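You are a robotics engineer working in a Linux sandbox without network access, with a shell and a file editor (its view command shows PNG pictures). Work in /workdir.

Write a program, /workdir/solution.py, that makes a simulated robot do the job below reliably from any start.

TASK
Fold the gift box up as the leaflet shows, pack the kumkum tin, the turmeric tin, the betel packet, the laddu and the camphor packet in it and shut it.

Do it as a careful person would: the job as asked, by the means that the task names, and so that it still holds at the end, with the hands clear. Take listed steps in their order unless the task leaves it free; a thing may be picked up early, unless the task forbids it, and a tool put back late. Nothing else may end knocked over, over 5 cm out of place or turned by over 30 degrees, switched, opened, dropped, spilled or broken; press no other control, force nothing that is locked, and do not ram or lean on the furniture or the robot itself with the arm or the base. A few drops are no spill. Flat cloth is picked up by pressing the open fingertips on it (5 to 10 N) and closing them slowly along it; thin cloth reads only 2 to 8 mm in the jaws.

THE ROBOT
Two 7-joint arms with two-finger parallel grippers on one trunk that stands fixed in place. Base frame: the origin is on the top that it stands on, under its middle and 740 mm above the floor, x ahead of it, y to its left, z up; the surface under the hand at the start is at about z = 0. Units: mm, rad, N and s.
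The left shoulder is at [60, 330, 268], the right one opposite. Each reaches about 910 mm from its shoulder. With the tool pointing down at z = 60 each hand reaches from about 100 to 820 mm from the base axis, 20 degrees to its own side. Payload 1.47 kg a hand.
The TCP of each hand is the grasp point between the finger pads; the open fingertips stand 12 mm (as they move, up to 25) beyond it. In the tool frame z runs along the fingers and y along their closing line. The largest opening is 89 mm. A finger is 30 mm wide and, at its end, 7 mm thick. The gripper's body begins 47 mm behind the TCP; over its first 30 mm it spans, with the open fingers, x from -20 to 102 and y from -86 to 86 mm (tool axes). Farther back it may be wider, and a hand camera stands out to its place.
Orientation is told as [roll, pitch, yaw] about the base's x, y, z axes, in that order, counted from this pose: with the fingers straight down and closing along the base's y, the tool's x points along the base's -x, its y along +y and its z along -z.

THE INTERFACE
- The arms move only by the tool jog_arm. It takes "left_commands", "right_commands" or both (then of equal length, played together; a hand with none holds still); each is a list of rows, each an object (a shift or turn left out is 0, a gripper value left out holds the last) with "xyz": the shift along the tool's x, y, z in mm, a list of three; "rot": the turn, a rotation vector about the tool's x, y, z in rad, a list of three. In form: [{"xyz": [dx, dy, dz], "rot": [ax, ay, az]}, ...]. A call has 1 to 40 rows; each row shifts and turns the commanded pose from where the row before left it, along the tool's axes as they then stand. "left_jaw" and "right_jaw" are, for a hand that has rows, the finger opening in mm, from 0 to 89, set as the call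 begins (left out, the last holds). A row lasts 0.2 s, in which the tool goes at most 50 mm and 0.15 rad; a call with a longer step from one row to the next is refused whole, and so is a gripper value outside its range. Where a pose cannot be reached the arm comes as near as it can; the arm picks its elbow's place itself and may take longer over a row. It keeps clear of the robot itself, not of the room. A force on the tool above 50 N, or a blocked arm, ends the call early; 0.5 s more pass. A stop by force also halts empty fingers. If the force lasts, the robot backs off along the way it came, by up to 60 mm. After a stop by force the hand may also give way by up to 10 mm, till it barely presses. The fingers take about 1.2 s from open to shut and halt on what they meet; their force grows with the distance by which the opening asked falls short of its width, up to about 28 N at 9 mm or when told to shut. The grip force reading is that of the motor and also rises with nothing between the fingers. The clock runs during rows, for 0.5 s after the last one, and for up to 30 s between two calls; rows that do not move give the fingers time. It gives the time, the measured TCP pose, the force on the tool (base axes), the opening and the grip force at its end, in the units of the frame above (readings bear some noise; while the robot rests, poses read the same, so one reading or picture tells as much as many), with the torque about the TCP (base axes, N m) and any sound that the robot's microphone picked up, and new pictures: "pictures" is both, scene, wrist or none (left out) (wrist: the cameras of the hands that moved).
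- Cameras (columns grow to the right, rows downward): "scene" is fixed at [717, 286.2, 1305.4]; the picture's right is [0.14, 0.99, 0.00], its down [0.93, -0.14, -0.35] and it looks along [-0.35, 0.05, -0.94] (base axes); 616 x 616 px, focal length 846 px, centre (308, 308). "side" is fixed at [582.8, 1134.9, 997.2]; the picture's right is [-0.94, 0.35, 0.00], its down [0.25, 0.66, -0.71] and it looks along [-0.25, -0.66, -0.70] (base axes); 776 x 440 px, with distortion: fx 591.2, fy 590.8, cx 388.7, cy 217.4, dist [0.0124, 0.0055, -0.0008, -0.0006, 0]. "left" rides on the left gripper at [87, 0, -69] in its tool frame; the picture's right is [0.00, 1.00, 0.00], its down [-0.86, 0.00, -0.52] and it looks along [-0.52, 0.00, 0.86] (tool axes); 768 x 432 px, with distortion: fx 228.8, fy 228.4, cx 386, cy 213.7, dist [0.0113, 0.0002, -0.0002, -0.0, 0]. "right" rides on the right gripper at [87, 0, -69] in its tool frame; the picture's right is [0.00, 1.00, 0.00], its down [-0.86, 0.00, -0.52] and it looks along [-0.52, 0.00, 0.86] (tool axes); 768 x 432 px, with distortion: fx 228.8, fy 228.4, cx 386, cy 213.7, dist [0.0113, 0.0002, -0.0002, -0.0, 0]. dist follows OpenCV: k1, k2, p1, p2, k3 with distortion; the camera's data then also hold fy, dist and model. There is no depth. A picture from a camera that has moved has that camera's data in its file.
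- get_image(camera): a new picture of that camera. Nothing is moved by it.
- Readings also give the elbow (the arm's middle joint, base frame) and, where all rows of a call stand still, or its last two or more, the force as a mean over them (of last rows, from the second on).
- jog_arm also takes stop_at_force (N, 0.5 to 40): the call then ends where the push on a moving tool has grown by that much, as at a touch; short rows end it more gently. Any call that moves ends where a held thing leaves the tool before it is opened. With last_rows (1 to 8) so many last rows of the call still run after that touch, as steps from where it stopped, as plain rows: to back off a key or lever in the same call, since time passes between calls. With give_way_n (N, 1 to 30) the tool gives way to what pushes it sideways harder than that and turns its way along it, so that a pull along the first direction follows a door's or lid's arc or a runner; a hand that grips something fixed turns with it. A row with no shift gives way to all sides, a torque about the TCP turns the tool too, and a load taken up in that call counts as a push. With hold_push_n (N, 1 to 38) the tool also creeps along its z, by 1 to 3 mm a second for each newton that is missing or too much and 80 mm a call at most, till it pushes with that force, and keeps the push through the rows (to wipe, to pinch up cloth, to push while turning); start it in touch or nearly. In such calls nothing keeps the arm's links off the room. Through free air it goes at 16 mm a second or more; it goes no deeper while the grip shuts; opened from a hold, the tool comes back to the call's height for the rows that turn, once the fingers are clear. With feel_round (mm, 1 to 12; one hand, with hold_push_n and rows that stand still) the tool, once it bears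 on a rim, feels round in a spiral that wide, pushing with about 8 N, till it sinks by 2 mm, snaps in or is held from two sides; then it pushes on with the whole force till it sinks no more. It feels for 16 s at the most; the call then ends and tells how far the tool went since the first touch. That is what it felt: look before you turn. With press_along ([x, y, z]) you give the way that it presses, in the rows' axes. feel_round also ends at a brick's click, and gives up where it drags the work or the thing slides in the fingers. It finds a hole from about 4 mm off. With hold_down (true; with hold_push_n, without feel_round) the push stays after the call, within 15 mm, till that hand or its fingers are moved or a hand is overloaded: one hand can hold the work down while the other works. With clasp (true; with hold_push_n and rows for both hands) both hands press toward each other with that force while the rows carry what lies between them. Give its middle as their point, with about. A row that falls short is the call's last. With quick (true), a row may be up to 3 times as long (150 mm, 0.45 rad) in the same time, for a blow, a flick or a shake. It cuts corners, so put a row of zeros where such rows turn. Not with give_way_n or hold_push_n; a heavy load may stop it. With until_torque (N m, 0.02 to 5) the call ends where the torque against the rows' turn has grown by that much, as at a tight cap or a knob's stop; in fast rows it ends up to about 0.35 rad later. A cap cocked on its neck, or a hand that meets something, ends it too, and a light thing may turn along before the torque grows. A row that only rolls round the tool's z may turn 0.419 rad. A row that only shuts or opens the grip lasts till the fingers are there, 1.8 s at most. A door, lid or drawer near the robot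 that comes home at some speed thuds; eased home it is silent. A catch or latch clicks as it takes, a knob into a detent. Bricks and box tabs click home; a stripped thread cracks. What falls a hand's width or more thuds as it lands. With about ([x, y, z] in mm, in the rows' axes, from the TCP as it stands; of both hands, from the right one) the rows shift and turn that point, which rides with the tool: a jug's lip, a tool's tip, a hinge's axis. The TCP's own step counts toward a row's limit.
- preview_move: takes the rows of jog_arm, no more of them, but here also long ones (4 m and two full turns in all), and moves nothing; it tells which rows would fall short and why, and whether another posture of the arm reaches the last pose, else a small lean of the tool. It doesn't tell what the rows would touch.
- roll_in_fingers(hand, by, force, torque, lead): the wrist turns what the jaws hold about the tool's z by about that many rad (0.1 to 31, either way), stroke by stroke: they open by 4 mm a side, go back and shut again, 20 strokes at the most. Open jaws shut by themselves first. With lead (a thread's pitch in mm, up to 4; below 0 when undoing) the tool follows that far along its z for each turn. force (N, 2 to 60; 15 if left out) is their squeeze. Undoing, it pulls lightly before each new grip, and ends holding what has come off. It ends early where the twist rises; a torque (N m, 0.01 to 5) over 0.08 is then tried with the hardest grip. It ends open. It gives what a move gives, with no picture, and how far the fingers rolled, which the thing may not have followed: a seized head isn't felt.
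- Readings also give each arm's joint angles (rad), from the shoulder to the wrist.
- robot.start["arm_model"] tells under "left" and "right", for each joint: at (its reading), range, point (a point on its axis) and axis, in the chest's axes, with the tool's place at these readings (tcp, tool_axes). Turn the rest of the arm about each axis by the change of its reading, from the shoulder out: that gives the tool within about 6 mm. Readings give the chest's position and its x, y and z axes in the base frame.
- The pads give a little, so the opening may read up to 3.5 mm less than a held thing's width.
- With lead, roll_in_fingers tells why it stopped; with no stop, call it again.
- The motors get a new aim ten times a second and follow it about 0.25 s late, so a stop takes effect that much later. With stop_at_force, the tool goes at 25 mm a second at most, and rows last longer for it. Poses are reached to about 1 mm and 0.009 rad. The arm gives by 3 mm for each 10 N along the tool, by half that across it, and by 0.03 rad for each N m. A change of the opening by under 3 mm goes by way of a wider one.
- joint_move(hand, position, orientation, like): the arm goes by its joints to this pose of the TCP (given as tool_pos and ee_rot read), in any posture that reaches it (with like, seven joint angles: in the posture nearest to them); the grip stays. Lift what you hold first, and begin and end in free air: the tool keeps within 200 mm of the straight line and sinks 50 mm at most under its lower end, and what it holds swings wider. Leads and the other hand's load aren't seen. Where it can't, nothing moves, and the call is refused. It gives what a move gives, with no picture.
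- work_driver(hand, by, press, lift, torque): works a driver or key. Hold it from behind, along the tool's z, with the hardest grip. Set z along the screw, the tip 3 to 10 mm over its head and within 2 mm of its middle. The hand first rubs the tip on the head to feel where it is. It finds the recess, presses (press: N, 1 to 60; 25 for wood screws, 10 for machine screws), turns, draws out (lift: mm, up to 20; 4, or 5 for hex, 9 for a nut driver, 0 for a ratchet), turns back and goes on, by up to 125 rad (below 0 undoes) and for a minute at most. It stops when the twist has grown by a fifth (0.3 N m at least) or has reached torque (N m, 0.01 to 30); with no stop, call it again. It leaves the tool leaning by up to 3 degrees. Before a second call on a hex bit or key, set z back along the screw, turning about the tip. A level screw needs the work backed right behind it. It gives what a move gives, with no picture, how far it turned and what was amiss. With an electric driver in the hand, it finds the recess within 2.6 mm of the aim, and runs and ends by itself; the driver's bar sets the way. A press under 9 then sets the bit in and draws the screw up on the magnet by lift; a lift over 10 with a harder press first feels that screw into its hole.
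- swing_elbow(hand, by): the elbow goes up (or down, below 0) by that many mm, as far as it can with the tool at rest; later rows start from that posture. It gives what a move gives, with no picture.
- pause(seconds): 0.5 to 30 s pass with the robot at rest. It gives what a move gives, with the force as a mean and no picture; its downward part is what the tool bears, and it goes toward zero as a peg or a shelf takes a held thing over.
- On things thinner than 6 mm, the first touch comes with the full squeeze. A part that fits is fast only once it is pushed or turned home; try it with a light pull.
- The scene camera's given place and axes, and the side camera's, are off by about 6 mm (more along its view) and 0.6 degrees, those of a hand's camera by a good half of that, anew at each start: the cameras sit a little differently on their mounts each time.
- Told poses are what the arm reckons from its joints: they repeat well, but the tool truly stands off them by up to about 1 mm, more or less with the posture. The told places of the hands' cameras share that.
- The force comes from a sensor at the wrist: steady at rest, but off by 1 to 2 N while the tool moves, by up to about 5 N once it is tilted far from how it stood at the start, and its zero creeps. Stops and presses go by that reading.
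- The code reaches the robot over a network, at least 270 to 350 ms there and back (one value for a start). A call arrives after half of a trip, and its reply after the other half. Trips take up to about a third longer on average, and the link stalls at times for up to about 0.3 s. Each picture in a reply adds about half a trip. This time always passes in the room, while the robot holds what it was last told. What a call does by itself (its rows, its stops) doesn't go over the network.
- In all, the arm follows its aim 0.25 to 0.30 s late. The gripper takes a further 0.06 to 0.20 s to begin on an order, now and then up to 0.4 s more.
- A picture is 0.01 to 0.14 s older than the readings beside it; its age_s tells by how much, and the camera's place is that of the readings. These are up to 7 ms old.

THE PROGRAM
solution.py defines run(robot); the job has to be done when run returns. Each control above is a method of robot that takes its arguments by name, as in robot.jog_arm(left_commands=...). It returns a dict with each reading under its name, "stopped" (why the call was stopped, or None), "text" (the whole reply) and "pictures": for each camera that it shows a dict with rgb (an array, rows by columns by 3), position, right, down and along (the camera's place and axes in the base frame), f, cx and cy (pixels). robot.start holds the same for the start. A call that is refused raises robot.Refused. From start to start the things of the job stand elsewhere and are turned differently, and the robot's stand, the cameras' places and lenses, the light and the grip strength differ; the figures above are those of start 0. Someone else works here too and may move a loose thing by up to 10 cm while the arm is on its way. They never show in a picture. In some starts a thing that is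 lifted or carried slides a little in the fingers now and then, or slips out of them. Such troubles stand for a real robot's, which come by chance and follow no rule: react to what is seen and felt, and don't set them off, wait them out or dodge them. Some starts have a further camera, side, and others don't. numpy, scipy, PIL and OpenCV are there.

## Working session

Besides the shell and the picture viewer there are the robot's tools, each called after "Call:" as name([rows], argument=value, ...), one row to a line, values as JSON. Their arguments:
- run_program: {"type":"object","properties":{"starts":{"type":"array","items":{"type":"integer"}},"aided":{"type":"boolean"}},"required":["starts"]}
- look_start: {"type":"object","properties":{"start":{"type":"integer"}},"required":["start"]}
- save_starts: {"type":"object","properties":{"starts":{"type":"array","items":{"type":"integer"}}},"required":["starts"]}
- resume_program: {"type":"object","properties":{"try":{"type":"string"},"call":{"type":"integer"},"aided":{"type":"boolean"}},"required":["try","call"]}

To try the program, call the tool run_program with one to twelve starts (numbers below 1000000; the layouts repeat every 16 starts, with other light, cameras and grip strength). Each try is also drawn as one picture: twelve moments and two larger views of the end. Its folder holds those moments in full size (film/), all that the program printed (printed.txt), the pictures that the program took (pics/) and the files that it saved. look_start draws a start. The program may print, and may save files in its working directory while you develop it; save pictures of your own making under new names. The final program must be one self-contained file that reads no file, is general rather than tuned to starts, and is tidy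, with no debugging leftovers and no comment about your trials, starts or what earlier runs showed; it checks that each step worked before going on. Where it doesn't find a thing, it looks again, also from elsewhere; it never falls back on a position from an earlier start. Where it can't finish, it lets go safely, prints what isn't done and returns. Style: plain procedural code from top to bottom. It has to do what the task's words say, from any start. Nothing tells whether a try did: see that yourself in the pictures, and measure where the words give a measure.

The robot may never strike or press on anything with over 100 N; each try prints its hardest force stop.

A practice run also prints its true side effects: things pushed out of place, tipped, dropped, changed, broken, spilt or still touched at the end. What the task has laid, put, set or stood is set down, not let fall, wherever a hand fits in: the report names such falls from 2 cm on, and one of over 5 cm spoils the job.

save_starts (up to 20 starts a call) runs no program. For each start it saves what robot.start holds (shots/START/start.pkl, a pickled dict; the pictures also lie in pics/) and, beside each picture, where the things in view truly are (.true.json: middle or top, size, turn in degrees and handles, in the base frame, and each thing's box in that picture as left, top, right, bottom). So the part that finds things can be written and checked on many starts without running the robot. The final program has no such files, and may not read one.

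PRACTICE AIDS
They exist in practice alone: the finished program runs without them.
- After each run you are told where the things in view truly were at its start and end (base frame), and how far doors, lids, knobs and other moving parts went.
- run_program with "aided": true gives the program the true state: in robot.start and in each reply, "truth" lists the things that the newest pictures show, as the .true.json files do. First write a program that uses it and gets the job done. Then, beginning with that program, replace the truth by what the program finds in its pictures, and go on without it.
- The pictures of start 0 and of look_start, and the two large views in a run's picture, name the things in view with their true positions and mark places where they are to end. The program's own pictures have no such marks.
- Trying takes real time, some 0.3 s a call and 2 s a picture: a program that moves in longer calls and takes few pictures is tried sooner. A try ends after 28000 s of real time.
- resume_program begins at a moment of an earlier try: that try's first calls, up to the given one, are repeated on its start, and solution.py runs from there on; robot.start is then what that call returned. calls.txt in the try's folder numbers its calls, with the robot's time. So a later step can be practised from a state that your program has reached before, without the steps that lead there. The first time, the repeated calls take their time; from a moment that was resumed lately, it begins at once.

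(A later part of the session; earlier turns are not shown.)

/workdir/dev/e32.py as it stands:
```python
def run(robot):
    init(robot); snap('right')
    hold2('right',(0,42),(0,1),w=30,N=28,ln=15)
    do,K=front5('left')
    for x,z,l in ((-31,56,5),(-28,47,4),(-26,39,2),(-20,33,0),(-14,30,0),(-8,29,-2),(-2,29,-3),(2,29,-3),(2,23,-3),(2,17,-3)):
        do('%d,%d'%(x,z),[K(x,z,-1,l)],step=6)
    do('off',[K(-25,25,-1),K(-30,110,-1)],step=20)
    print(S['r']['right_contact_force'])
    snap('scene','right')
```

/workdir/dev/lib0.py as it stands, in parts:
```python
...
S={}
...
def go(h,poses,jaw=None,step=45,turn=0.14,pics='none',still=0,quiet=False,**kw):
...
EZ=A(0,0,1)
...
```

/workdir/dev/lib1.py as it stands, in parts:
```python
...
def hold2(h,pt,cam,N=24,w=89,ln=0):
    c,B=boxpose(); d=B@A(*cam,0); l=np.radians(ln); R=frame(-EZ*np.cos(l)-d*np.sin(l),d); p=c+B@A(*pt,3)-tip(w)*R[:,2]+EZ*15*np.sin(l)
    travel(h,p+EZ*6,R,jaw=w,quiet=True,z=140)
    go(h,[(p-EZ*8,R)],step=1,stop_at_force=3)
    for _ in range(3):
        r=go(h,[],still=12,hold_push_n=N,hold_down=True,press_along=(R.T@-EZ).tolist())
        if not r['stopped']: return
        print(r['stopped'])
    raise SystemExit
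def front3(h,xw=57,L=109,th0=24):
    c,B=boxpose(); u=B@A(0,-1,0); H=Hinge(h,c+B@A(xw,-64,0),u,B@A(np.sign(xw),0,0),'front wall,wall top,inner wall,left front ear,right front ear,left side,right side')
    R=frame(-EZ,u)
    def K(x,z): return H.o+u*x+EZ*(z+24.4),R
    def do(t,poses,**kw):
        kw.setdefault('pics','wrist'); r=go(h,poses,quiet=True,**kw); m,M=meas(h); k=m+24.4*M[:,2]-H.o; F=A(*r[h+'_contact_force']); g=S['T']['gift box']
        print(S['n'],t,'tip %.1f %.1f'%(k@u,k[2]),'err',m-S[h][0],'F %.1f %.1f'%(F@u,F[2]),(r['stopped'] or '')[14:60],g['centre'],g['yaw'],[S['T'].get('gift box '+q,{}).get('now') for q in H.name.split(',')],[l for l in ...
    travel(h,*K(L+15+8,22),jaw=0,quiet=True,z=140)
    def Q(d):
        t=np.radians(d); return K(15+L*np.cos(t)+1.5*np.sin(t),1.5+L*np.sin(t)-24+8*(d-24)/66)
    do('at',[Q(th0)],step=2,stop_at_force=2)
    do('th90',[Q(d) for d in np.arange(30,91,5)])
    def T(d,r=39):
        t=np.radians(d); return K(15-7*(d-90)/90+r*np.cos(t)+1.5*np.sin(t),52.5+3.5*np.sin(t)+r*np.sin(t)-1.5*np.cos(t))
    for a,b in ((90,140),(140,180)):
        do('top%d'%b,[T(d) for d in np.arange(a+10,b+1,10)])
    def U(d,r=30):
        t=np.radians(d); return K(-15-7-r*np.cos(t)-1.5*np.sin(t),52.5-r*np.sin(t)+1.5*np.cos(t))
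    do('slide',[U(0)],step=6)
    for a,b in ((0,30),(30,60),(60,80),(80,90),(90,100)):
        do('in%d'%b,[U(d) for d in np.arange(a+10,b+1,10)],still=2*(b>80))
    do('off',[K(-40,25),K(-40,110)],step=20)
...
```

Call:
resume_program(try="032_start6", call=119, aided=true)

```text
start 6: the program ran to its end; ended at 314 s after 6 calls; force stops 3, the hardest at 59 N; side effects: none; picture: runs/044_start6/film.png
truly, at the start (base frame, mm): gift box middle [587.0, 462.0, 2.0], turned -127.0 degrees; kumkum tin middle [439.0, 122.0, 19.0], turned 19.0 degrees; gift box inside top [588.0, 461.0, 3.0], turned -127.0 degrees; turmeric tin middle [507.0, 169.0, 19.0], turned 23.0 degrees; betel packet middle [360.0, 256.0, 19.0], turned 31.0 degrees; laddu middle [435.0, 211.0, 24.0], turned 27.0 degrees; camphor packet middle [434.0, 302.0, 19.0], turned 35.0 degrees; gift box right front ear middle [439.0, 415.0, 2.0], turned to -0.0 degrees (shut 90.0, open 0.0); gift box inner wall middle [470.0, 551.0, 2.0], turned to -0.0 degrees (shut 90.0, open 0.0); gift box wall top middle [492.0, 534.0, 2.0], turned to -0.0 degrees (shut 90.0, open 0.0); gift box front wall middle [515.0, 516.0, 2.0], turned to -0.0 degrees (shut 90.0, open 0.0); gift box right side middle [510.0, 361.0, 2.0], turned to 0.0 degrees (shut 90.0, open 0.0); gift box left front ear middle [592.0, 618.0, 2.0], turned to -0.0 degrees (shut 90.0, open 0.0); gift box leaflet middle [459.0, 803.0, 133.0], turned 36.0 degrees; purple felt board middle [435.0, 211.0, 5.0], turned 29.0 degrees; gift box right back ear middle [582.0, 307.0, 2.0], turned to 0.0 degrees (shut 90.0, open 0.0)
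truly, at the end (base frame, mm): gift box middle [302.0, -89.0, 2.0], turned 165.0 degrees; kumkum tin middle [442.0, 126.0, 19.0], turned 20.0 degrees; gift box inside top [302.0, -91.0, 3.0], turned 165.0 degrees; turmeric tin middle [509.0, 174.0, 19.0], turned 24.0 degrees; betel packet middle [361.0, 259.0, 19.0], turned 32.0 degrees; laddu middle [437.0, 215.0, 24.0], turned 28.0 degrees; camphor packet middle [434.0, 306.0, 19.0], turned 36.0 degrees; gift box back wall middle [279.0, -176.0, 2.0], turned to 0.0 degrees (shut 90.0, open 0.0); gift box left back ear middle [358.0, -172.0, 29.0], turned to 79.9 degrees (shut 90.0, open 0.0); gift box right back ear middle [213.0, -131.0, 30.0], turned to 84.8 degrees (shut 90.0, open 0.0); gift box left side middle [402.0, -116.0, 27.0], turned to 84.9 degrees (shut 90.0, open 0.0); gift box right side middle [201.0, -63.0, 27.0], turned to 84.4 degrees (shut 90.0, open 0.0); gift box lid middle [257.0, -258.0, 5.0], turned to 3.7 degrees (shut 90.0, open 0.0); gift box left front ear middle [390.0, -48.0, 30.0], turned to 85.6 degrees (shut 90.0, open 0.0); gift box right front ear middle [246.0, -8.0, 30.0], turned to 83.6 degrees (shut 90.0, open 0.0); gift box front wall middle [324.0, -5.0, 12.0], turned to 23.9 degrees (shut 90.0, open 0.0)
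truly, parts that move: gift box right front ear turns from 90 (shut) to 0 (open) degrees: -0 at the start, -0 to 83.6 on the way, 83.6 at the end; gift box inner wall turns from 90 (shut) to 0 (open) degrees: -0 at the start, -0 to 0.8 on the way, 0.8 at the end; gift box wall top turns from 90 (shut) to 0 (open) degrees: -0 at the start, -0 to 1.3 on the way, 1.3 at the end; gift box front wall turns from 90 (shut) to 0 (open) degrees: -0 at the start, -0 to 23.9 on the way, 23.9 at the end; gift box right side turns from 90 (shut) to 0 (open) degrees: 0 at the start, 0 to 84.4 on the way, 84.4 at the end; gift box left front ear turns from 90 (shut) to 0 (open) degrees: -0 at the start, -0 to 85.6 on the way, 85.6 at the end; gift box right back ear turns from 90 (shut) to 0 (open) degrees: 0 at the start, 0 to 84.8 on the way, 84.8 at the end; gift box left side turns from 90 (shut) to 0 (open) degrees: 84.9 at the start, 84.9 to 84.9 on the way, 84.9 at the end
1    box [301.0, -90.0, 2.0] yaw 165.0 tilt 0 | bw=-0 fw=24 iw=1 lbe=80 lfe=86 ls=85 rbe=85 rfe=84 wt=1
3 right t 308.7 err [0.9 0.1 8.2] rerr 0.003 pos [ 289.4 -136.7   31.1] F [-0.1, -0.4, 2.2] w 30.0 stop stopped in row 7 (right hand): the force on the to []
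4 right t 310.4 err [ 0.6  0.3 -0.2] rerr 0.006 pos [ 290.  -136.4   30.9] F [-0.4, -0.3, 5.6] w 30.0 stop stopped in row 3 (right hand): the force on the to []
stopped in row 3 (right hand): the force on the tool passed its limit at 54 N (the readings are from after the stop); the commanded pose is now the measured one
5 right t 312.1 err [ 0.1 -0.8 -0.1] rerr 0.006 pos [ 290.1 -137.2   30.8] F [-1.2, -0.8, 5.2] w 30.4 stop stopped in row 3 (right hand): the force on the to []
stopped in row 3 (right hand): the force on the tool passed its limit at 59 N (the readings are from after the stop); the commanded pose is now the measured one
6 right t 313.9 err [0.3 0.1 0. ] rerr 0.005 pos [ 290.4 -137.1   30.8] F [-0.8, -0.6, 4.8] w 30.4 stop stopped in row 3 (right hand): the force on the to []
stopped in row 3 (right hand): the force on the tool passed its limit at 53 N (the readings are from after the stop); the commanded pose is now the measured one
```

```bash
cd /workdir; python3 - <<'E'
s=open('dev/lib1.py').read()
a=s.index("    for _ in range(3):\n        r=go(h,[],still=12"); b=s.index("def front3")
s=s[:a]+"""    for _ in range(4):
        f=S['r'][h+'_contact_force'][2]
        if f>N-3: return
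        r=go(h,[(S[h][0]-EZ*min(6,(N-f)/2.5),R)],step=2,still=1)
        if r['stopped']: break
    raise SystemExit
"""+s[b:]
open('dev/lib1.py','w').write(s)
E
cat dev/lib0.py dev/lib1.py dev/e32.py > solution.py
```

```text
(no output)
```

Call:
resume_program(try="032_start6", call=119, aided=true)

```text
start 6: the program ran to its end; ended at 347 s after 22 calls; force stops 2, the hardest at 54 N; side effects: gift box is still touched; picture: runs/045_start6/film.png
truly, at the start (base frame, mm): gift box middle [587.0, 462.0, 2.0], turned -127.0 degrees; kumkum tin middle [439.0, 122.0, 19.0], turned 19.0 degrees; gift box inside top [588.0, 461.0, 3.0], turned -127.0 degrees; turmeric tin middle [507.0, 169.0, 19.0], turned 23.0 degrees; betel packet middle [360.0, 256.0, 19.0], turned 31.0 degrees; laddu middle [435.0, 211.0, 24.0], turned 27.0 degrees; camphor packet middle [434.0, 302.0, 19.0], turned 35.0 degrees; gift box right front ear middle [439.0, 415.0, 2.0], turned to -0.0 degrees (shut 90.0, open 0.0); gift box inner wall middle [470.0, 551.0, 2.0], turned to -0.0 degrees (shut 90.0, open 0.0); gift box wall top middle [492.0, 534.0, 2.0], turned to -0.0 degrees (shut 90.0, open 0.0); gift box front wall middle [515.0, 516.0, 2.0], turned to -0.0 degrees (shut 90.0, open 0.0); gift box right side middle [510.0, 361.0, 2.0], turned to 0.0 degrees (shut 90.0, open 0.0); gift box left front ear middle [592.0, 618.0, 2.0], turned to -0.0 degrees (shut 90.0, open 0.0); gift box leaflet middle [459.0, 803.0, 133.0], turned 36.0 degrees; purple felt board middle [435.0, 211.0, 5.0], turned 29.0 degrees; gift box right back ear middle [582.0, 307.0, 2.0], turned to 0.0 degrees (shut 90.0, open 0.0)
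truly, at the end (base frame, mm): gift box middle [303.0, -88.0, 2.0], turned 165.0 degrees; kumkum tin middle [442.0, 126.0, 19.0], turned 20.0 degrees; gift box inside top [303.0, -89.0, 3.0], turned 165.0 degrees; turmeric tin middle [509.0, 174.0, 19.0], turned 24.0 degrees; betel packet middle [361.0, 259.0, 19.0], turned 32.0 degrees; laddu middle [437.0, 215.0, 24.0], turned 28.0 degrees; camphor packet middle [434.0, 306.0, 19.0], turned 36.0 degrees; gift box back wall middle [280.0, -175.0, 2.0], turned to 0.0 degrees (shut 90.0, open 0.0); gift box left back ear middle [360.0, -171.0, 29.0], turned to 79.9 degrees (shut 90.0, open 0.0); gift box right back ear middle [214.0, -130.0, 30.0], turned to 84.7 degrees (shut 90.0, open 0.0); gift box inner wall middle [325.0, -8.0, 69.0], turned to 18.5 degrees (shut 90.0, open 0.0); gift box left side middle [404.0, -115.0, 27.0], turned to 84.9 degrees (shut 90.0, open 0.0); gift box wall top middle [328.0, 5.0, 44.0], turned to 52.5 degrees (shut 90.0, open 0.0); gift box right side middle [203.0, -61.0, 27.0], turned to 84.7 degrees (shut 90.0, open 0.0); gift box front wall middle [324.0, -10.0, 21.0], turned to 49.8 degrees (shut 90.0, open 0.0); gift box lid middle [258.0, -256.0, 6.0], turned to 3.9 degrees (shut 90.0, open 0.0)
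truly, parts that move: gift box right front ear turns from 90 (shut) to 0 (open) degrees: -0 at the start, -0 to 108.5 on the way, 89.4 at the end; gift box inner wall turns from 90 (shut) to 0 (open) degrees: -0 at the start, -0 to 29.6 on the way, 18.5 at the end; gift box wall top turns from 90 (shut) to 0 (open) degrees: -0 at the start, -0 to 92 on the way, 52.5 at the end; gift box front wall turns from 90 (shut) to 0 (open) degrees: -0 at the start, -0 to 92.3 on the way, 49.8 at the end; gift box right side turns from 90 (shut) to 0 (open) degrees: 0 at the start, 0 to 84.7 on the way, 84.7 at the end; gift box left front ear turns from 90 (shut) to 0 (open) degrees: -0 at the start, -0 to 114.3 on the way, 89.4 at the end; gift box right back ear turns from 90 (shut) to 0 (open) degrees: 0 at the start, 0 to 84.8 on the way, 84.7 at the end; gift box left side turns from 90 (shut) to 0 (open) degrees: 84.9 at the start, 83.8 to 89.9 on the way, 84.9 at the end
fw=24 iw=1 lbe=80 lfe=86 ls=85 rbe=85 rfe=84 wt=1
3 right t 308.7 err [0.9 0.1 8.2] rerr 0.003 pos [ 289.4 -136.7   31.1] F [-0.1, -0.4, 2.2] w 30.0 stop stopped in row 7 (right hand): the force on the to []
4 right t 310.5 err [0.7 0.  4.6] rerr 0.007 pos [ 290.1 -136.7   29.7] F [-6.2, -7.6, 37.0] w 32.8 stop  []
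6 at tip 114.2 20.7 err [0. 0. 0.] F 0.5 0.2  11 (left hand): the force on the tool changed [302.0, -89.0, 2.0] 165.0 [23.9, 1.3, 0.8, None, None, 84.9, 84.4] []
7 th90 tip 17.5 99.1 err [-0.4  1.1  1.1] F 1.8 -0.4  [302.0, -89.0, 8.0] 165.0 [80.3, 6.1, 5.2, 88.1, 87.9, 84.4, None] []
8 top140 tip -23.0 89.0 err [0.8 1.2 2.4] F 4.3 2.3  [302.0, -89.0, 9.0] 165.0 [92.3, 36.6, 12.5, 114.3, 108.5, 83.8, None] []
9 top170 tip -48.7 65.1 err [-0.2  0.6  3.1] F 2.7 4.4  [303.0, -89.0, 2.0] 165.0 [91.8, 61.0, 16.8, 106.7, 103.8, 83.8, None] []
10 -31,56 tip -48.7 61.5 err [-0.9 -2.4  4.2] F -1.7 4.5  [303.0, -89.0, 2.0] 165.0 [90.9, 64.1, 18.7, 102.9, 103.3, 84.0, None] []
11 -28,47 tip -45.5 52.0 err [-0.6 -2.2  3.9] F -1.3 5.4  [303.0, -89.0, 2.0] 165.0 [86.5, 83.7, 17.5, 94.8, 94.7, 88.6, None] []
12 -26,39 tip -44.7 48.6 err [ 0.1 -3.   9. ] F 2.0 15.9  [303.0, -89.0, 2.0] 165.0 [85.4, 90.8, 16.5, 91.1, 90.8, 89.8, None] []
13 -20,33 tip -43.0 48.4 err [ 0.6 -6.9 15.4] F -1.3 26.9  [303.0, -89.0, 1.0] 165.0 [84.3, 92.0, 16.5, 89.3, 89.3, 89.9, None] []
14 -14,30 tip -40.3 47.7 err [  0.3 -10.3  17.7] F -5.6 31.8  [303.0, -89.0, 1.0] 165.0 [84.4, 90.6, 20.8, 89.3, 89.3, 89.9, None] []
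15 -8,29 tip -35.8 48.4 err [  0.8 -11.9  19.9] F -8.2 33.7  [303.0, -89.0, 1.0] 165.0 [84.5, 90.4, 21.3, 89.3, 89.3, 89.9, None] []
16 -2,29 tip -32.5 49.1 err [  0.7 -14.7  20.9] F -12.0 34.7  [303.0, -89.0, 1.0] 165.0 [84.3, 90.5, 21.0, 89.3, 89.3, 89.9, None] []
17 2,29 tip -31.0 49.6 err [  0.  -17.3  21.4] F -17.7 34.6  [303.0, -89.0, 1.0] 165.0 [84.1, 90.5, 20.8, 89.3, 89.3, 89.9, None] []
18 2,23 tip -31.9 50.5 err [0. 0. 0.] F 0.5 5.6  1 (left hand): the force on the tool passed i [303.0, -89.0, 2.0] 165.0 [85.6, 90.8, 15.8, 89.7, 89.7, 89.4, None] []
19 2,17 tip -32.6 46.8 err [0. 0. 0.] F -0.5 4.9  7 (left hand): the force on the tool passed i [303.0, -88.0, 2.0] 165.0 [86.2, 89.4, 29.6, 89.4, 89.4, 89.6, None] []
20 off tip -43.5 107.6 err [ 0.4  1.3 -2.4] F -0.0 -0.3  [303.0, -88.0, 2.0] 165.0 [49.8, 52.5, 18.5, None, None, 84.9, 84.7] []
[0.3, -1.1, 7.0]
22    box [303.0, -88.0, 2.0] yaw 165.0 tilt 0 | bw=0 fw=50 iw=18 lbe=80 ls=85 l=4 rbe=85 rs=85 wt=52
```

```bash
cd /workdir; ls dev runs | head -120; cat dev/lib0.py
```

```text
dev:
common.py
e1.py
e10.py
e11.py
e12.py
e13.py
e14.py
e15.py
e16.py
e17.py
e18.py
e19.py
e2.py
e20.py
e21.py
e22.py
e23.py
e24.py
e25.py
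e26.py
e27.py
e28.py
e29.py
e3.py
e30.py
e31.py
e32.py
e4.py
e5.py
e6.py
e7.py
e8.py
e9.py
lib0.py
lib1.py
mont.py

runs:
002_start9
003_start9
004_start9
005_start9
006_start9
007_start9
008_start9
009_start9
010_start9
011_start9
012_start9
013_start9
014_start9
016_start6
017_start6
018_start6
019_start6
020_start6
021_start6
022_start6
023_start6
024_start6
025_start6
026_start6
027_start6
028_start6
029_start6
030_start6
031_start6
032_start6
033_start6
034_start6
035_start6
036_start6
037_start6
038_start6
039_start6
040_start6
041_start6
042_start6
043_start6
044_start6
045_start6
import numpy as np, cv2, json, time
from scipy.spatial.transform import Rotation as Rot
np.set_printoptions(precision=1,suppress=True,linewidth=200)
DOWN=np.diag([-1.,1,-1])
S={}
def A(*v): return np.array(v,float)
def unit(v): v=np.asarray(v,float); return v/np.linalg.norm(v)
def rv(v): return Rot.from_rotvec(v).as_matrix()
def rz(a): return rv([0,0,a])
def ori(e): return Rot.from_euler('xyz',e).as_matrix()@DOWN
def eul(R): return Rot.from_matrix(R@DOWN).as_euler('xyz')
def frame(z,x):
    z=unit(z); x=np.asarray(x,float); x=unit(x-z*(x@z)); return np.stack([x,np.cross(z,x),z],1)
def meas(h): r=S['r']; return A(*r[h+'_tool_pos']),ori(r[h+'_ee_rot'])
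def init(robot):
    S['robot']=robot; S['r']=robot.start; S['T']={}; S['n']=0
    for h in('left','right'): S[h]=meas(h)
    note(robot.start)
def note(r):
    S['r']=r
    t=r.get('truth')
    if t:
        if isinstance(t,dict): t=t['things']
        S['seen']=[x['name'] for x in t]
        for x in t: S['T'][x['name']]=x
    return r
def boxpose():
    g=S['T']['gift box']; return A(g['centre'][0],g['centre'][1],0),rz(np.radians(g['yaw']))
def angles():
    g=S['T']['gift box']
    return f"box {g['centre']} yaw {g['yaw']} tilt {g['tilt']} | "+' '.join(f"{''.join(w[0] for w in n.split()[2:])}={S['T'][n]['now']:.0f}" for n in sorted(S['seen']) if 'now' in S['T'][n])
def rows_to(h,poses,step=45,turn=0.14):
    p,R=S[h]; rows=[]
    for q,Q in poses:
        w=Rot.from_matrix(R.T@Q).as_rotvec()
        n=max(1,int(np.ceil(max(np.linalg.norm(q-p)/step,np.linalg.norm(w)/turn)-1e-6)))
        d=(q-p)/n
        for k in range(n):
            rows.append({'xyz':(R.T@d).tolist(),'rot':(w/n).tolist()}); R=R@rv(w/n)
        p=q; R=Q
    return rows,(p,R)
def go(h,poses,jaw=None,step=45,turn=0.14,pics='none',still=0,quiet=False,**kw):
    rows,end=rows_to(h,poses,step,turn)
    rows+= [{'xyz':[0,0,0]}]*still
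    while rows:
        part,rows=rows[:40],rows[40:]
        a={h+'_commands':part,**kw}
        if jaw is not None: a[h+'_jaw']=jaw
        if not rows and pics!='none': a['pictures']=pics
        r=note(S['robot'].jog_arm(**a)); S['n']+=1
        if r['stopped']: break
    S[h]=meas(h) if (r['stopped'] or 'hold_push_n' in kw) else end
    if not quiet:
        m,M=meas(h)
        print(S['n'],h,'t',r['time_s'],'err',m-end[0],'rerr %.3f'%np.linalg.norm(Rot.from_matrix(M.T@end[1]).as_rotvec()),'pos',m,'F',r[h+'_contact_force'],'w',r[h+'_grip_width'],'stop',(r['stopped'] or '')[:50],[l for l in r['text'].split('\n') if 'sound' in l or 'heard' in l])
    return r
def jm(h,p,R,like=None):
    a=dict(hand=h,position=list(map(float,p)),orientation=eul(R).tolist())
    if like is not None: a['like']=like
    r=note(S['robot'].joint_move(**a)); S[h]=(np.array(p,float),R); S['n']+=1
    print(S['n'],'jm',h,r['time_s'],meas(h)[0]-p,r[h+'_joint angles'],r['stopped'])
    return r
def snap(*cams):
    seen=[]
    for c in cams:
        r=note(S['robot'].get_image(camera=c)); S['n']+=1; seen+=S.get('seen',[])
    S['seen']=list(set(seen))
    if S['T']: print(S['n'],'  ',angles())
    return r
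def tip(w): return 12.1+np.sqrt(55**2-(w/2-8.9)**2)-41.9
EZ=A(0,0,1)
BASE={'left':A(60,330,0),'right':A(60,-330,0)}
def wrap(a): return (a+np.pi)%(2*np.pi)-np.pi
def lean(u,v,l): return frame(np.sin(l)*u-np.cos(l)*EZ,v)
def split(h,p,R):
    z=R[:,2]; ax=np.cross(-EZ,z); t=ax/(np.linalg.norm(ax)+1e-12)*np.arccos(np.clip(-z[2],-1,1))
    x=rv(-t)@R[:,0]; d=p-247*z-BASE[h]
    return t,wrap(np.arctan2(x[1],x[0])-np.arctan2(d[1],d[0]))
def join(h,p,t,psi):
    z=rv(t)@-EZ; d=p-247*z-BASE[h]; a=psi+np.arctan2(d[1],d[0])
    return rv(t)@frame(-EZ,A(np.cos(a),np.sin(a),0))
def sweep(h,a,b):
    t0,s0=split(h,*a); t1,s1=split(h,*b)
    n=int(np.ceil(max(np.linalg.norm(b[0]-a[0])/45,(abs(s1-s0)+np.linalg.norm(t1-t0))/0.11,1)))
    out=[]
    for k in np.arange(1,n+1)/n:
        p=a[0]+k*(b[0]-a[0]); out.append((p,join(h,p,t0+k*(t1-t0),s0+k*(s1-s0))))
    return out
def travel(h,p,R,z=150,**kw):
    p0,R0=S[h]; a=(A(p0[0],p0[1],max(p0[2],z)),R0); b=(A(p[0],p[1],max(p[2],z)),R)
    return go(h,[a]+sweep(h,a,b)+[(p,R)],step=49,turn=0.148,**kw)
class Hinge:
    def __init__(s,h,o,u,v,name): s.h,s.o,s.u,s.v,s.name=h,o,u,v,name
    def M(s,x,z,l,w):
        R=lean(s.u,s.v,np.radians(l)); return s.o+s.u*x+EZ*z-tip(w)*R[:,2],R
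    def P(s,x,z,l,w,k=7):
        p,R=s.M(x,z,l,w); l=np.radians(l)
        return p+(w/2+k)*(np.cos(l)*s.u+np.sin(l)*EZ),R
    def rep(s,t):
        h,u,o=s.h,s.u,s.o
        r=S['r']; m,M=meas(h); w=r[h+'_grip_width']; n=M[:,1]*np.sign(M[:,1]@u)
        k=m+tip(w)*M[:,2]-o; F=A(*r[h+'_contact_force']); g=S['T'].get('gift box',{})
        print(S['n'],t,'tipmid %.1f %.1f'%(k@u,k[2]),'lean %.1f'%np.degrees(np.arcsin(n[2])),'w',w,'gf',r[h+'_gripper_force'],'F %.1f %.1f'%(F@u,F[2]),'M %.2f'%(A(*r[h+'_moment'])@np.cross(u,EZ)),(r['stopped'] or '')[14:60],g.get('centre'),g.get('tilt'),[S['T'].get('gift box '+q,{}).get('now') for q in s.name.split(',')],[l for l in r['text'].split('\n') if 'sound' in l or 'heard' in l])
    def do(s,t,poses,**kw):
        kw.setdefault('pics','wrist'); r=go(s.h,poses,quiet=True,**kw); s.rep(t); return r
    def w(s): return S['r'][s.h+'_grip_width']
def about(pose,o,axis,a):
    Q=rv(axis*np.radians(a)); return o+Q@(pose[0]-o),Q@pose[1]
```

```bash
cd /workdir; cat dev/lib1.py
```

```text
PARK={'left':(A(330,480,300),rz(2.6)@DOWN),'right':(A(250,-600,300),rz(1.5)@DOWN)}
def psi_ok(h,pose): return abs(split(h,*pose)[1])
def hinge(h,pt,out,name):
    c,B=boxpose(); u=B@A(*out,0); o=c+B@A(*pt,0); v=np.cross(EZ,u)
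    if v@(o-BASE[h])<0: v=-v
    return Hinge(h,o,u,v,name)
def raise_panel(H,L,top=40,hold=20,pics='none'):
    h=H.h; ax=np.cross(H.u,EZ); x0=L+5-96
    travel(h,*H.P(x0,14,0.3,89),jaw=89,quiet=True,z=120)
    H.do('press',[H.P(x0,-5,0.3,89)],still=1,step=10,pics=pics)
    H.do('pinch',[H.P(x0,-5,0.3,84)],jaw=73,still=2,pics=pics)
    H.do('tilt',[H.P(x0+1,-6,8,80),H.P(x0+2,-6,16,78)],turn=0.08,still=4,pics='wrist')
    H.do('free',[H.P(x0+2,8,12,89)],jaw=89,still=0,pics=pics)
    H.o=H.o-3*H.u
    w=L+10
    H.do('open',[H.M(L/2,18,3,w)],jaw=w,still=1,pics='wrist')
    H.do('press',[H.M(L/2,-5,0,w)],still=0,step=12,pics=pics)
    H.do('pinch',[H.M(L/2,-3,0,52)],jaw=0,still=2,pics=pics)
    H.do('lift',[H.M(L/2,L*0.3,0,12)],step=5,pics='wrist')
    m,M=meas(h); k=m+tip(H.w())*M[:,2]-H.o
    th=0.3
    for _ in range(20): th=np.arcsin(np.clip((k[2]+H.w()*np.tan(th)-3)/L,0,0.8))
    H.o=H.o+H.u*(k@H.u+H.w()/2-L*np.cos(th)); print('theta',np.degrees(th),H.o)
    p0=S[h]
    H.do('lean',[about(p0,H.o+1.5*EZ,ax,l) for l in range(8,41,8)],turn=0.145,still=3,pics='wrist')
    H.do('open',[],jaw=70,still=2,pics=pics)
    H.do('free',[H.M(L*0.4,50,10,70),H.M(L*0.4,30,0,70),H.M(L*0.4,6,0,70)],pics='wrist')
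    H.do('close',[H.M(L*0.4,10,0,70)],jaw=0,still=1,pics=pics)
    H.do('up',[H.M(L*0.3,18,0,3)],step=4,pics='wrist')
    m,M=meas(h); H.o=H.o+H.u*((m-H.o)@H.u); p0=H.M(0,17,0,3)
    H.do('over',[about(p0,H.o+1.5*EZ,ax,l) for l in np.linspace(0,top,6)],turn=0.145,still=hold,pics='wrist')
    H.do('back',[about(p0,H.o+1.5*EZ,ax,l) for l in np.linspace(top,0,6)],turn=0.145,pics=pics)
    H.do('open',[],jaw=40,still=1,pics=pics)
    H.do('up',[H.M(0,110,0,3)],pics='wrist')
def ear(h,sx,sy,top=155,pitch=2.0):
    c,B=boxpose(); name=('right' if sx>0 else 'left')+(' back' if sy>0 else ' front')+' ear'
    u=B@A(sx,0,0); e=B@A(0,sy,0); o=c+B@A(sx*101.6,sy*61,0); sg=sx*sy
    best=None
    for v in (e,-e):
        H=Hinge(h,o,u,v,name+','+name.split()[0]+' side')
        p,R=H.M(0,27,0,3); p0=(p+e*36,R)
        a=split(h,*p0)[1]; worst=max(abs(a),abs(a+sg*np.radians(top)))
        if best is None or worst<best[0]: best=(worst,H,p0)
    _,H,p0=best
    travel(h,p0[0]+u*5+EZ*50,p0[1],jaw=40,quiet=True,z=120)
    H.do('down',[(p0[0]+u*5,p0[1])],pics='none')
    H.do('pinch',[p0],jaw=0,still=2,pics='none')
    path=[]
    for a in np.linspace(0,top,20):
        q=about(p0,o,EZ*sg,a)
        path.append(about(q,o,np.cross(e,EZ),pitch))
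    H.do('roll',path,turn=0.148,still=15)
    H.do('back',[about(p0,o,EZ*sg,a) for a in np.linspace(top,90,9)],turn=0.148,pics='none')
    H.do('open',[],jaw=30,still=1,pics='none')
    H.do('up',[(S[h][0]+EZ*90,S[h][1])])
def shift(h,sx,c2,yaw2):
    c,B=boxpose(); B2=rz(np.radians(yaw2)); best=None
    for sv in (1,-1):
        H=Hinge(h,c+B@A(sx*101.6,0,0),B@A(sx,0,0),B@A(0,sv,0),'left side'); G=Hinge(h,c2+B2@A(sx*101.6,0,0),B2@A(sx,0,0),B2@A(0,sv,0),'left side')
        a=split(h,*H.M(0,20,0,3))[1]; b=split(h,*G.M(0,20,0,3))[1]
        worst=max(abs(a),abs(b))+10*(abs(a-b)>np.pi)
        if best is None or worst<best[0]: best=(worst,H,G)
    _,H,G=best
    travel(h,*H.M(5,20,0,3),jaw=44,quiet=True,z=120)
    H.do('pinch',[H.M(0,19,0,3)],jaw=0,still=2,pics='none')
    H.do('move',[H.M(0,24,0,3)]+sweep(h,H.M(0,24,0,3),G.M(0,24,0,3))+[G.M(0,19,0,3)],step=25,turn=0.1,pics='none')
    G.do('open',[],jaw=40,still=1,pics='none')
    G.do('up',[G.M(0,110,0,3)])
def hold(h,pt,cam,N=20):
    c,B=boxpose(); R=frame(-EZ,B@A(*cam,0)); p=c+B@A(*pt,3+24.5)
    travel(h,p+EZ*6,R,jaw=0,quiet=True,z=140)
    go(h,[(p-EZ*8,R)],step=1,stop_at_force=3)
    go(h,[],still=12,hold_push_n=N,hold_down=True)
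def front1(h,xw=57,L=109):
    c,B=boxpose(); H=Hinge(h,c+B@A(xw,-64,0),B@A(0,-1,0),B@A(np.sign(xw),0,0),'front wall,wall top,inner wall')
    w=40
    def Ap(x,z,l=0,w=w):
        p,R=H.M(x,z,l,w); l=np.radians(l); return p-w/2*(np.cos(l)*H.u+np.sin(l)*EZ),R
    travel(h,*Ap(L+6,8,-4.5),jaw=w,quiet=True,z=140)
    H.do('touch',[Ap(L+6,-6,-4.5)],step=1,stop_at_force=3,pics='none')
    m,M=meas(h); z0=(m-Ap(L+6,0,-4.5)[0])[2]; print('z0',z0)
    H.do('in',[Ap(L+6,z0+0.5,-4.5),Ap(L-4,z0+0.5,-4.5)],step=5,still=1)
    def Q(d):
        t=np.radians(d); pre=4*np.clip((70-d)/20,0,1)
        return Ap(L*np.cos(t)-pre+1.5*np.sin(t),z0+0.5+L*np.sin(t)-np.clip(d-45,0,45)/45*22,-4.5*max(0,1-d/20))
    for a,b in ((0,10),(10,25),(25,45),(45,70),(70,90)):
        H.do('th%d'%b,[Q(d) for d in np.arange(a+5,b+1,5)])
    def T(d,r=33):
        t=np.radians(d); return Ap(-3.5+r*np.cos(t)+3*np.sin(t),52.5+r*np.sin(t)-3*np.cos(t))
    for a,b in ((90,120),(120,150),(150,180)):
        H.do('top%d'%b,[T(d) for d in np.arange(a+10,b+1,10)])
    return H
def pitch(h,sx,sy,ang=45,yp=38):
    c,B=boxpose(); e=B@A(0,sy,0)
    H=Hinge(h,c+B@A(sx*101.6,sy*yp,0),B@A(sx,0,0),-e,'front wall,back wall,left side,right side')
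    print('psi',split(h,*H.M(0,20,0,3)))
    travel(h,*H.M(5,16,0,3),jaw=44,quiet=True,z=120)
    H.do('pinch',[H.M(0,14,0,3)],jaw=0,still=2,pics='none')
    p0=S[h]; o=c+e*64-EZ*0; ax=np.cross(EZ,e)
    for a in (10,20,30,40,ang):
        H.do('p%d'%a,[about(p0,o,ax,a)],turn=0.1,still=10*(a==ang))
    H.do('back',[about(p0,o,ax,a) for a in np.linspace(ang,0,7)],turn=0.148)
    H.do('open',[],jaw=40,still=1,pics='none')
    H.do('up',[H.M(0,110,0,3)])
def overbend(h,pt,out,name,top=57,zt=18):
    H=hinge(h,pt,out,name); ax=np.cross(H.u,EZ)
    travel(h,*H.M(5,zt+1,0,3),jaw=44,quiet=True,z=120)
    p0=H.M(0,zt,0,3)
    H.do('pinch',[p0],jaw=0,still=2,pics='none')
    H.do('over',[about(p0,H.o+1.5*EZ,ax,l) for l in np.linspace(0,top,8)],turn=0.145,still=20,pics='both')
    H.do('back',[about(p0,H.o+1.5*EZ,ax,l) for l in np.linspace(top,0,8)],turn=0.145,pics='none')
    H.do('open',[],jaw=40,still=1,pics='none')
    H.do('up',[H.M(0,110,0,3)])
def front2(h,xw=57,L=109,th0=24):
    c,B=boxpose(); H=Hinge(h,c+B@A(xw,-64,0),B@A(0,-1,0),B@A(np.sign(xw),0,0),'front wall,wall top,inner wall,left front ear,right front ear,left side,right side')
    def K(x,z): return H.M(x+7,z,0,0)
    travel(h,*K(L+8,22),jaw=0,quiet=True,z=140)
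    def Q(d):
        t=np.radians(d); return K(L*np.cos(t)+1.5*np.sin(t),1.5+L*np.sin(t)-24)
    H.do('at',[Q(th0)],step=2,stop_at_force=2)
    for a,b in ((25,90),):
        H.do('th%d'%b,[Q(d) for d in np.arange(a+5,b+1,5)])
    def T(d,r=32):
        t=np.radians(d); return K(-3.5*(d-90)/90+r*np.cos(t)+1.5*np.sin(t),52.5+3.5*np.sin(t)+r*np.sin(t)-1.5*np.cos(t))
    for a,b in ((90,120),(120,150),(150,180)):
        H.do('top%d'%b,[T(d) for d in np.arange(a+10,b+1,10)])
    return H
def hold2(h,pt,cam,N=24,w=89,ln=0):
    c,B=boxpose(); d=B@A(*cam,0); l=np.radians(ln); R=frame(-EZ*np.cos(l)-d*np.sin(l),d); p=c+B@A(*pt,3)-tip(w)*R[:,2]+EZ*15*np.sin(l)
    travel(h,p+EZ*6,R,jaw=w,quiet=True,z=140)
    go(h,[(p-EZ*8,R)],step=1,stop_at_force=3)
    for _ in range(4):
        f=S['r'][h+'_contact_force'][2]
        if f>N-3: return
        r=go(h,[(S[h][0]-EZ*min(6,(N-f)/2.5),R)],step=2,still=1)
        if r['stopped']: break
    raise SystemExit
def front3(h,xw=57,L=109,th0=24):
    c,B=boxpose(); u=B@A(0,-1,0); H=Hinge(h,c+B@A(xw,-64,0),u,B@A(np.sign(xw),0,0),'front wall,wall top,inner wall,left front ear,right front ear,left side,right side')
    R=frame(-EZ,u)
    def K(x,z): return H.o+u*x+EZ*(z+24.4),R
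    def do(t,poses,**kw):
        kw.setdefault('pics','wrist'); r=go(h,poses,quiet=True,**kw); m,M=meas(h); k=m+24.4*M[:,2]-H.o; F=A(*r[h+'_contact_force']); g=S['T']['gift box']
        print(S['n'],t,'tip %.1f %.1f'%(k@u,k[2]),'err',m-S[h][0],'F %.1f %.1f'%(F@u,F[2]),(r['stopped'] or '')[14:60],g['centre'],g['yaw'],[S['T'].get('gift box '+q,{}).get('now') for q in H.name.split(',')],[l for l in r['text'].split('\n') if 'sound' in l or 'heard' in l or 'click' in l])
    travel(h,*K(L+15+8,22),jaw=0,quiet=True,z=140)
    def Q(d):
        t=np.radians(d); return K(15+L*np.cos(t)+1.5*np.sin(t),1.5+L*np.sin(t)-24+8*(d-24)/66)
    do('at',[Q(th0)],step=2,stop_at_force=2)
    do('th90',[Q(d) for d in np.arange(30,91,5)])
    def T(d,r=39):
        t=np.radians(d); return K(15-7*(d-90)/90+r*np.cos(t)+1.5*np.sin(t),52.5+3.5*np.sin(t)+r*np.sin(t)-1.5*np.cos(t))
    for a,b in ((90,140),(140,180)):
        do('top%d'%b,[T(d) for d in np.arange(a+10,b+1,10)])
    def U(d,r=30):
        t=np.radians(d); return K(-15-7-r*np.cos(t)-1.5*np.sin(t),52.5-r*np.sin(t)+1.5*np.cos(t))
    do('slide',[U(0)],step=6)
    for a,b in ((0,30),(30,60),(60,80),(80,90),(90,100)):
        do('in%d'%b,[U(d) for d in np.arange(a+10,b+1,10)],still=2*(b>80))
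    do('off',[K(-40,25),K(-40,110)],step=20)
def front4(h,xw=60,L=109,th0=24):
    c,B=boxpose(); u=B@A(0,-1,0); H=Hinge(h,c+B@A(xw,-64,0),u,B@A(np.sign(xw),0,0),'front wall,wall top,inner wall,left front ear,right front ear,left side,right side')
    def K(x,z,l=0,side=1):
        p,R=H.M(x,z,l,0); l=np.radians(l); return p+side*7*(np.cos(l)*u+np.sin(l)*EZ),R
    def do(t,poses,**kw):
        kw.setdefault('pics','wrist'); r=go(h,poses,quiet=True,**kw); m,M=meas(h); k=m+24.4*M[:,2]-H.o; F=A(*r[h+'_contact_force']); g=S['T']['gift box']
        print(S['n'],t,'tip %.1f %.1f'%(k@u,k[2]),'err',m-S[h][0],'F %.1f %.1f'%(F@u,F[2]),(r['stopped'] or '')[14:60],g['centre'],g['yaw'],[S['T'].get('gift box '+q,{}).get('now') for q in H.name.split(',')],[l for l in r['text'].split('\n') if 'sound' in l or 'heard' in l or 'click' in l])
    travel(h,*K(L+12,22),jaw=0,quiet=True,z=140)
    def Q(d):
        t=np.radians(d); return K(L*np.cos(t)+1.5*np.sin(t),1.5+L*np.sin(t)-24+12*(d-24)/66)
    do('at',[Q(th0)],step=2,stop_at_force=2)
    do('th90',[Q(d) for d in np.arange(30,91,5)])
    def T(d,r=39):
        t=np.radians(d); return K(-7*(d-90)/90+r*np.cos(t)+1.5*np.sin(t),52.5+3.5*np.sin(t)+r*np.sin(t)-1.5*np.cos(t))
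    do('top170',[T(d) for d in np.arange(100,171,10)])
    return do,K
def flatten(h,pt,out,name,L=51.4,top=158,e=12,ln=44,g=11):
    H=hinge(h,pt,out,name); ax=np.cross(H.u,EZ); r=L-e
    travel(h,*H.M(3,r+1.5,0,3),jaw=36,quiet=True,z=120)
    p0=H.M(0,r+1.5,0,3)
    H.do('pinch',[p0],jaw=0,still=2,pics='none')
    H.do('over',[about(p0,H.o+1.5*EZ,ax,l) for l in np.linspace(0,ln,7)],turn=0.145)
    def U(d):
        t=np.radians(d); l=np.radians(ln); x=r*np.cos(t)+1.5*np.sin(t); z=1.5+r*np.sin(t)-1.5*np.cos(t)
        return H.M(x-g/2*np.cos(l),z-g/2*np.sin(l),ln,g)
    H.do('loose',[U(90+ln)],jaw=g,still=2)
    H.do('push',[U(d) for d in np.linspace(90+ln,top,5)],still=15)
    H.do('back',[U(d) for d in np.linspace(top,90+ln,3)]+[about(H.M(0,r+1.5,0,g),H.o+1.5*EZ,ax,l) for l in np.linspace(ln,0,7)],turn=0.145,pics='none')
    H.do('open',[],jaw=30,still=1,pics='none')
    H.do('up',[H.M(0,110,0,3)])
def front5(h,xw=0,L=106.5,th0=24):
    c,B=boxpose(); u=B@A(0,-1,0); o=c+B@A(xw,-64,0); names='front wall,wall top,inner wall,left front ear,right front ear,left side,right side'
    def K(x,z,side=1,l=0):
        l=np.radians(l); R=frame(-EZ*np.cos(l)-u*np.sin(l),u); return o+u*x+EZ*z+side*15*R[:,0]-24.4*R[:,2],R
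    def do(t,poses,**kw):
        kw.setdefault('pics','wrist'); r=go(h,poses,quiet=True,**kw); m,M=meas(h); k=m+24.4*M[:,2]-o; F=A(*r[h+'_contact_force']); g=S['T']['gift box']; a=[S['T'].get('gift box '+q,{}).get('now') if 'gift box '+q in S['seen'] else None for q in names.split(',')]
        print(S['n'],t,'tip %.1f %.1f'%(k@u,k[2]),'err',m-S[h][0],'F %.1f %.1f'%(F@u,F[2]),(r['stopped'] or '')[14:60],g['centre'],g['yaw'],a,[l for l in r['text'].split('\n') if 'sound' in l or 'heard' in l or 'click' in l])
    travel(h,*K(L+12,22),jaw=0,quiet=True,z=140)
    def Q(d):
        t=np.radians(d); return K(L*np.cos(t)+1.5*np.sin(t),1.5+L*np.sin(t)-24+14*(d-24)/66)
    do('at',[Q(th0)],step=2,stop_at_force=2,pics='none')
    do('th90',[Q(d) for d in np.arange(30,91,5)])
    def T(d):
        t=np.radians(d); r=np.interp(d,[90,130,145],[39,45,49]); over=np.interp(d,[145,170],[0,10])
        return K(-7*(d-90)/90+r*np.cos(t)+1.5*np.sin(t)-over,52.5+4.5*np.sin(t)+r*np.sin(t)-1.5*np.cos(t),1,np.interp(d,[120,170],[0,5]))
    do('top140',[T(d) for d in np.arange(100,141,10)])
    do('top170',[T(d) for d in np.arange(150,171,10)])
    return do,K
```

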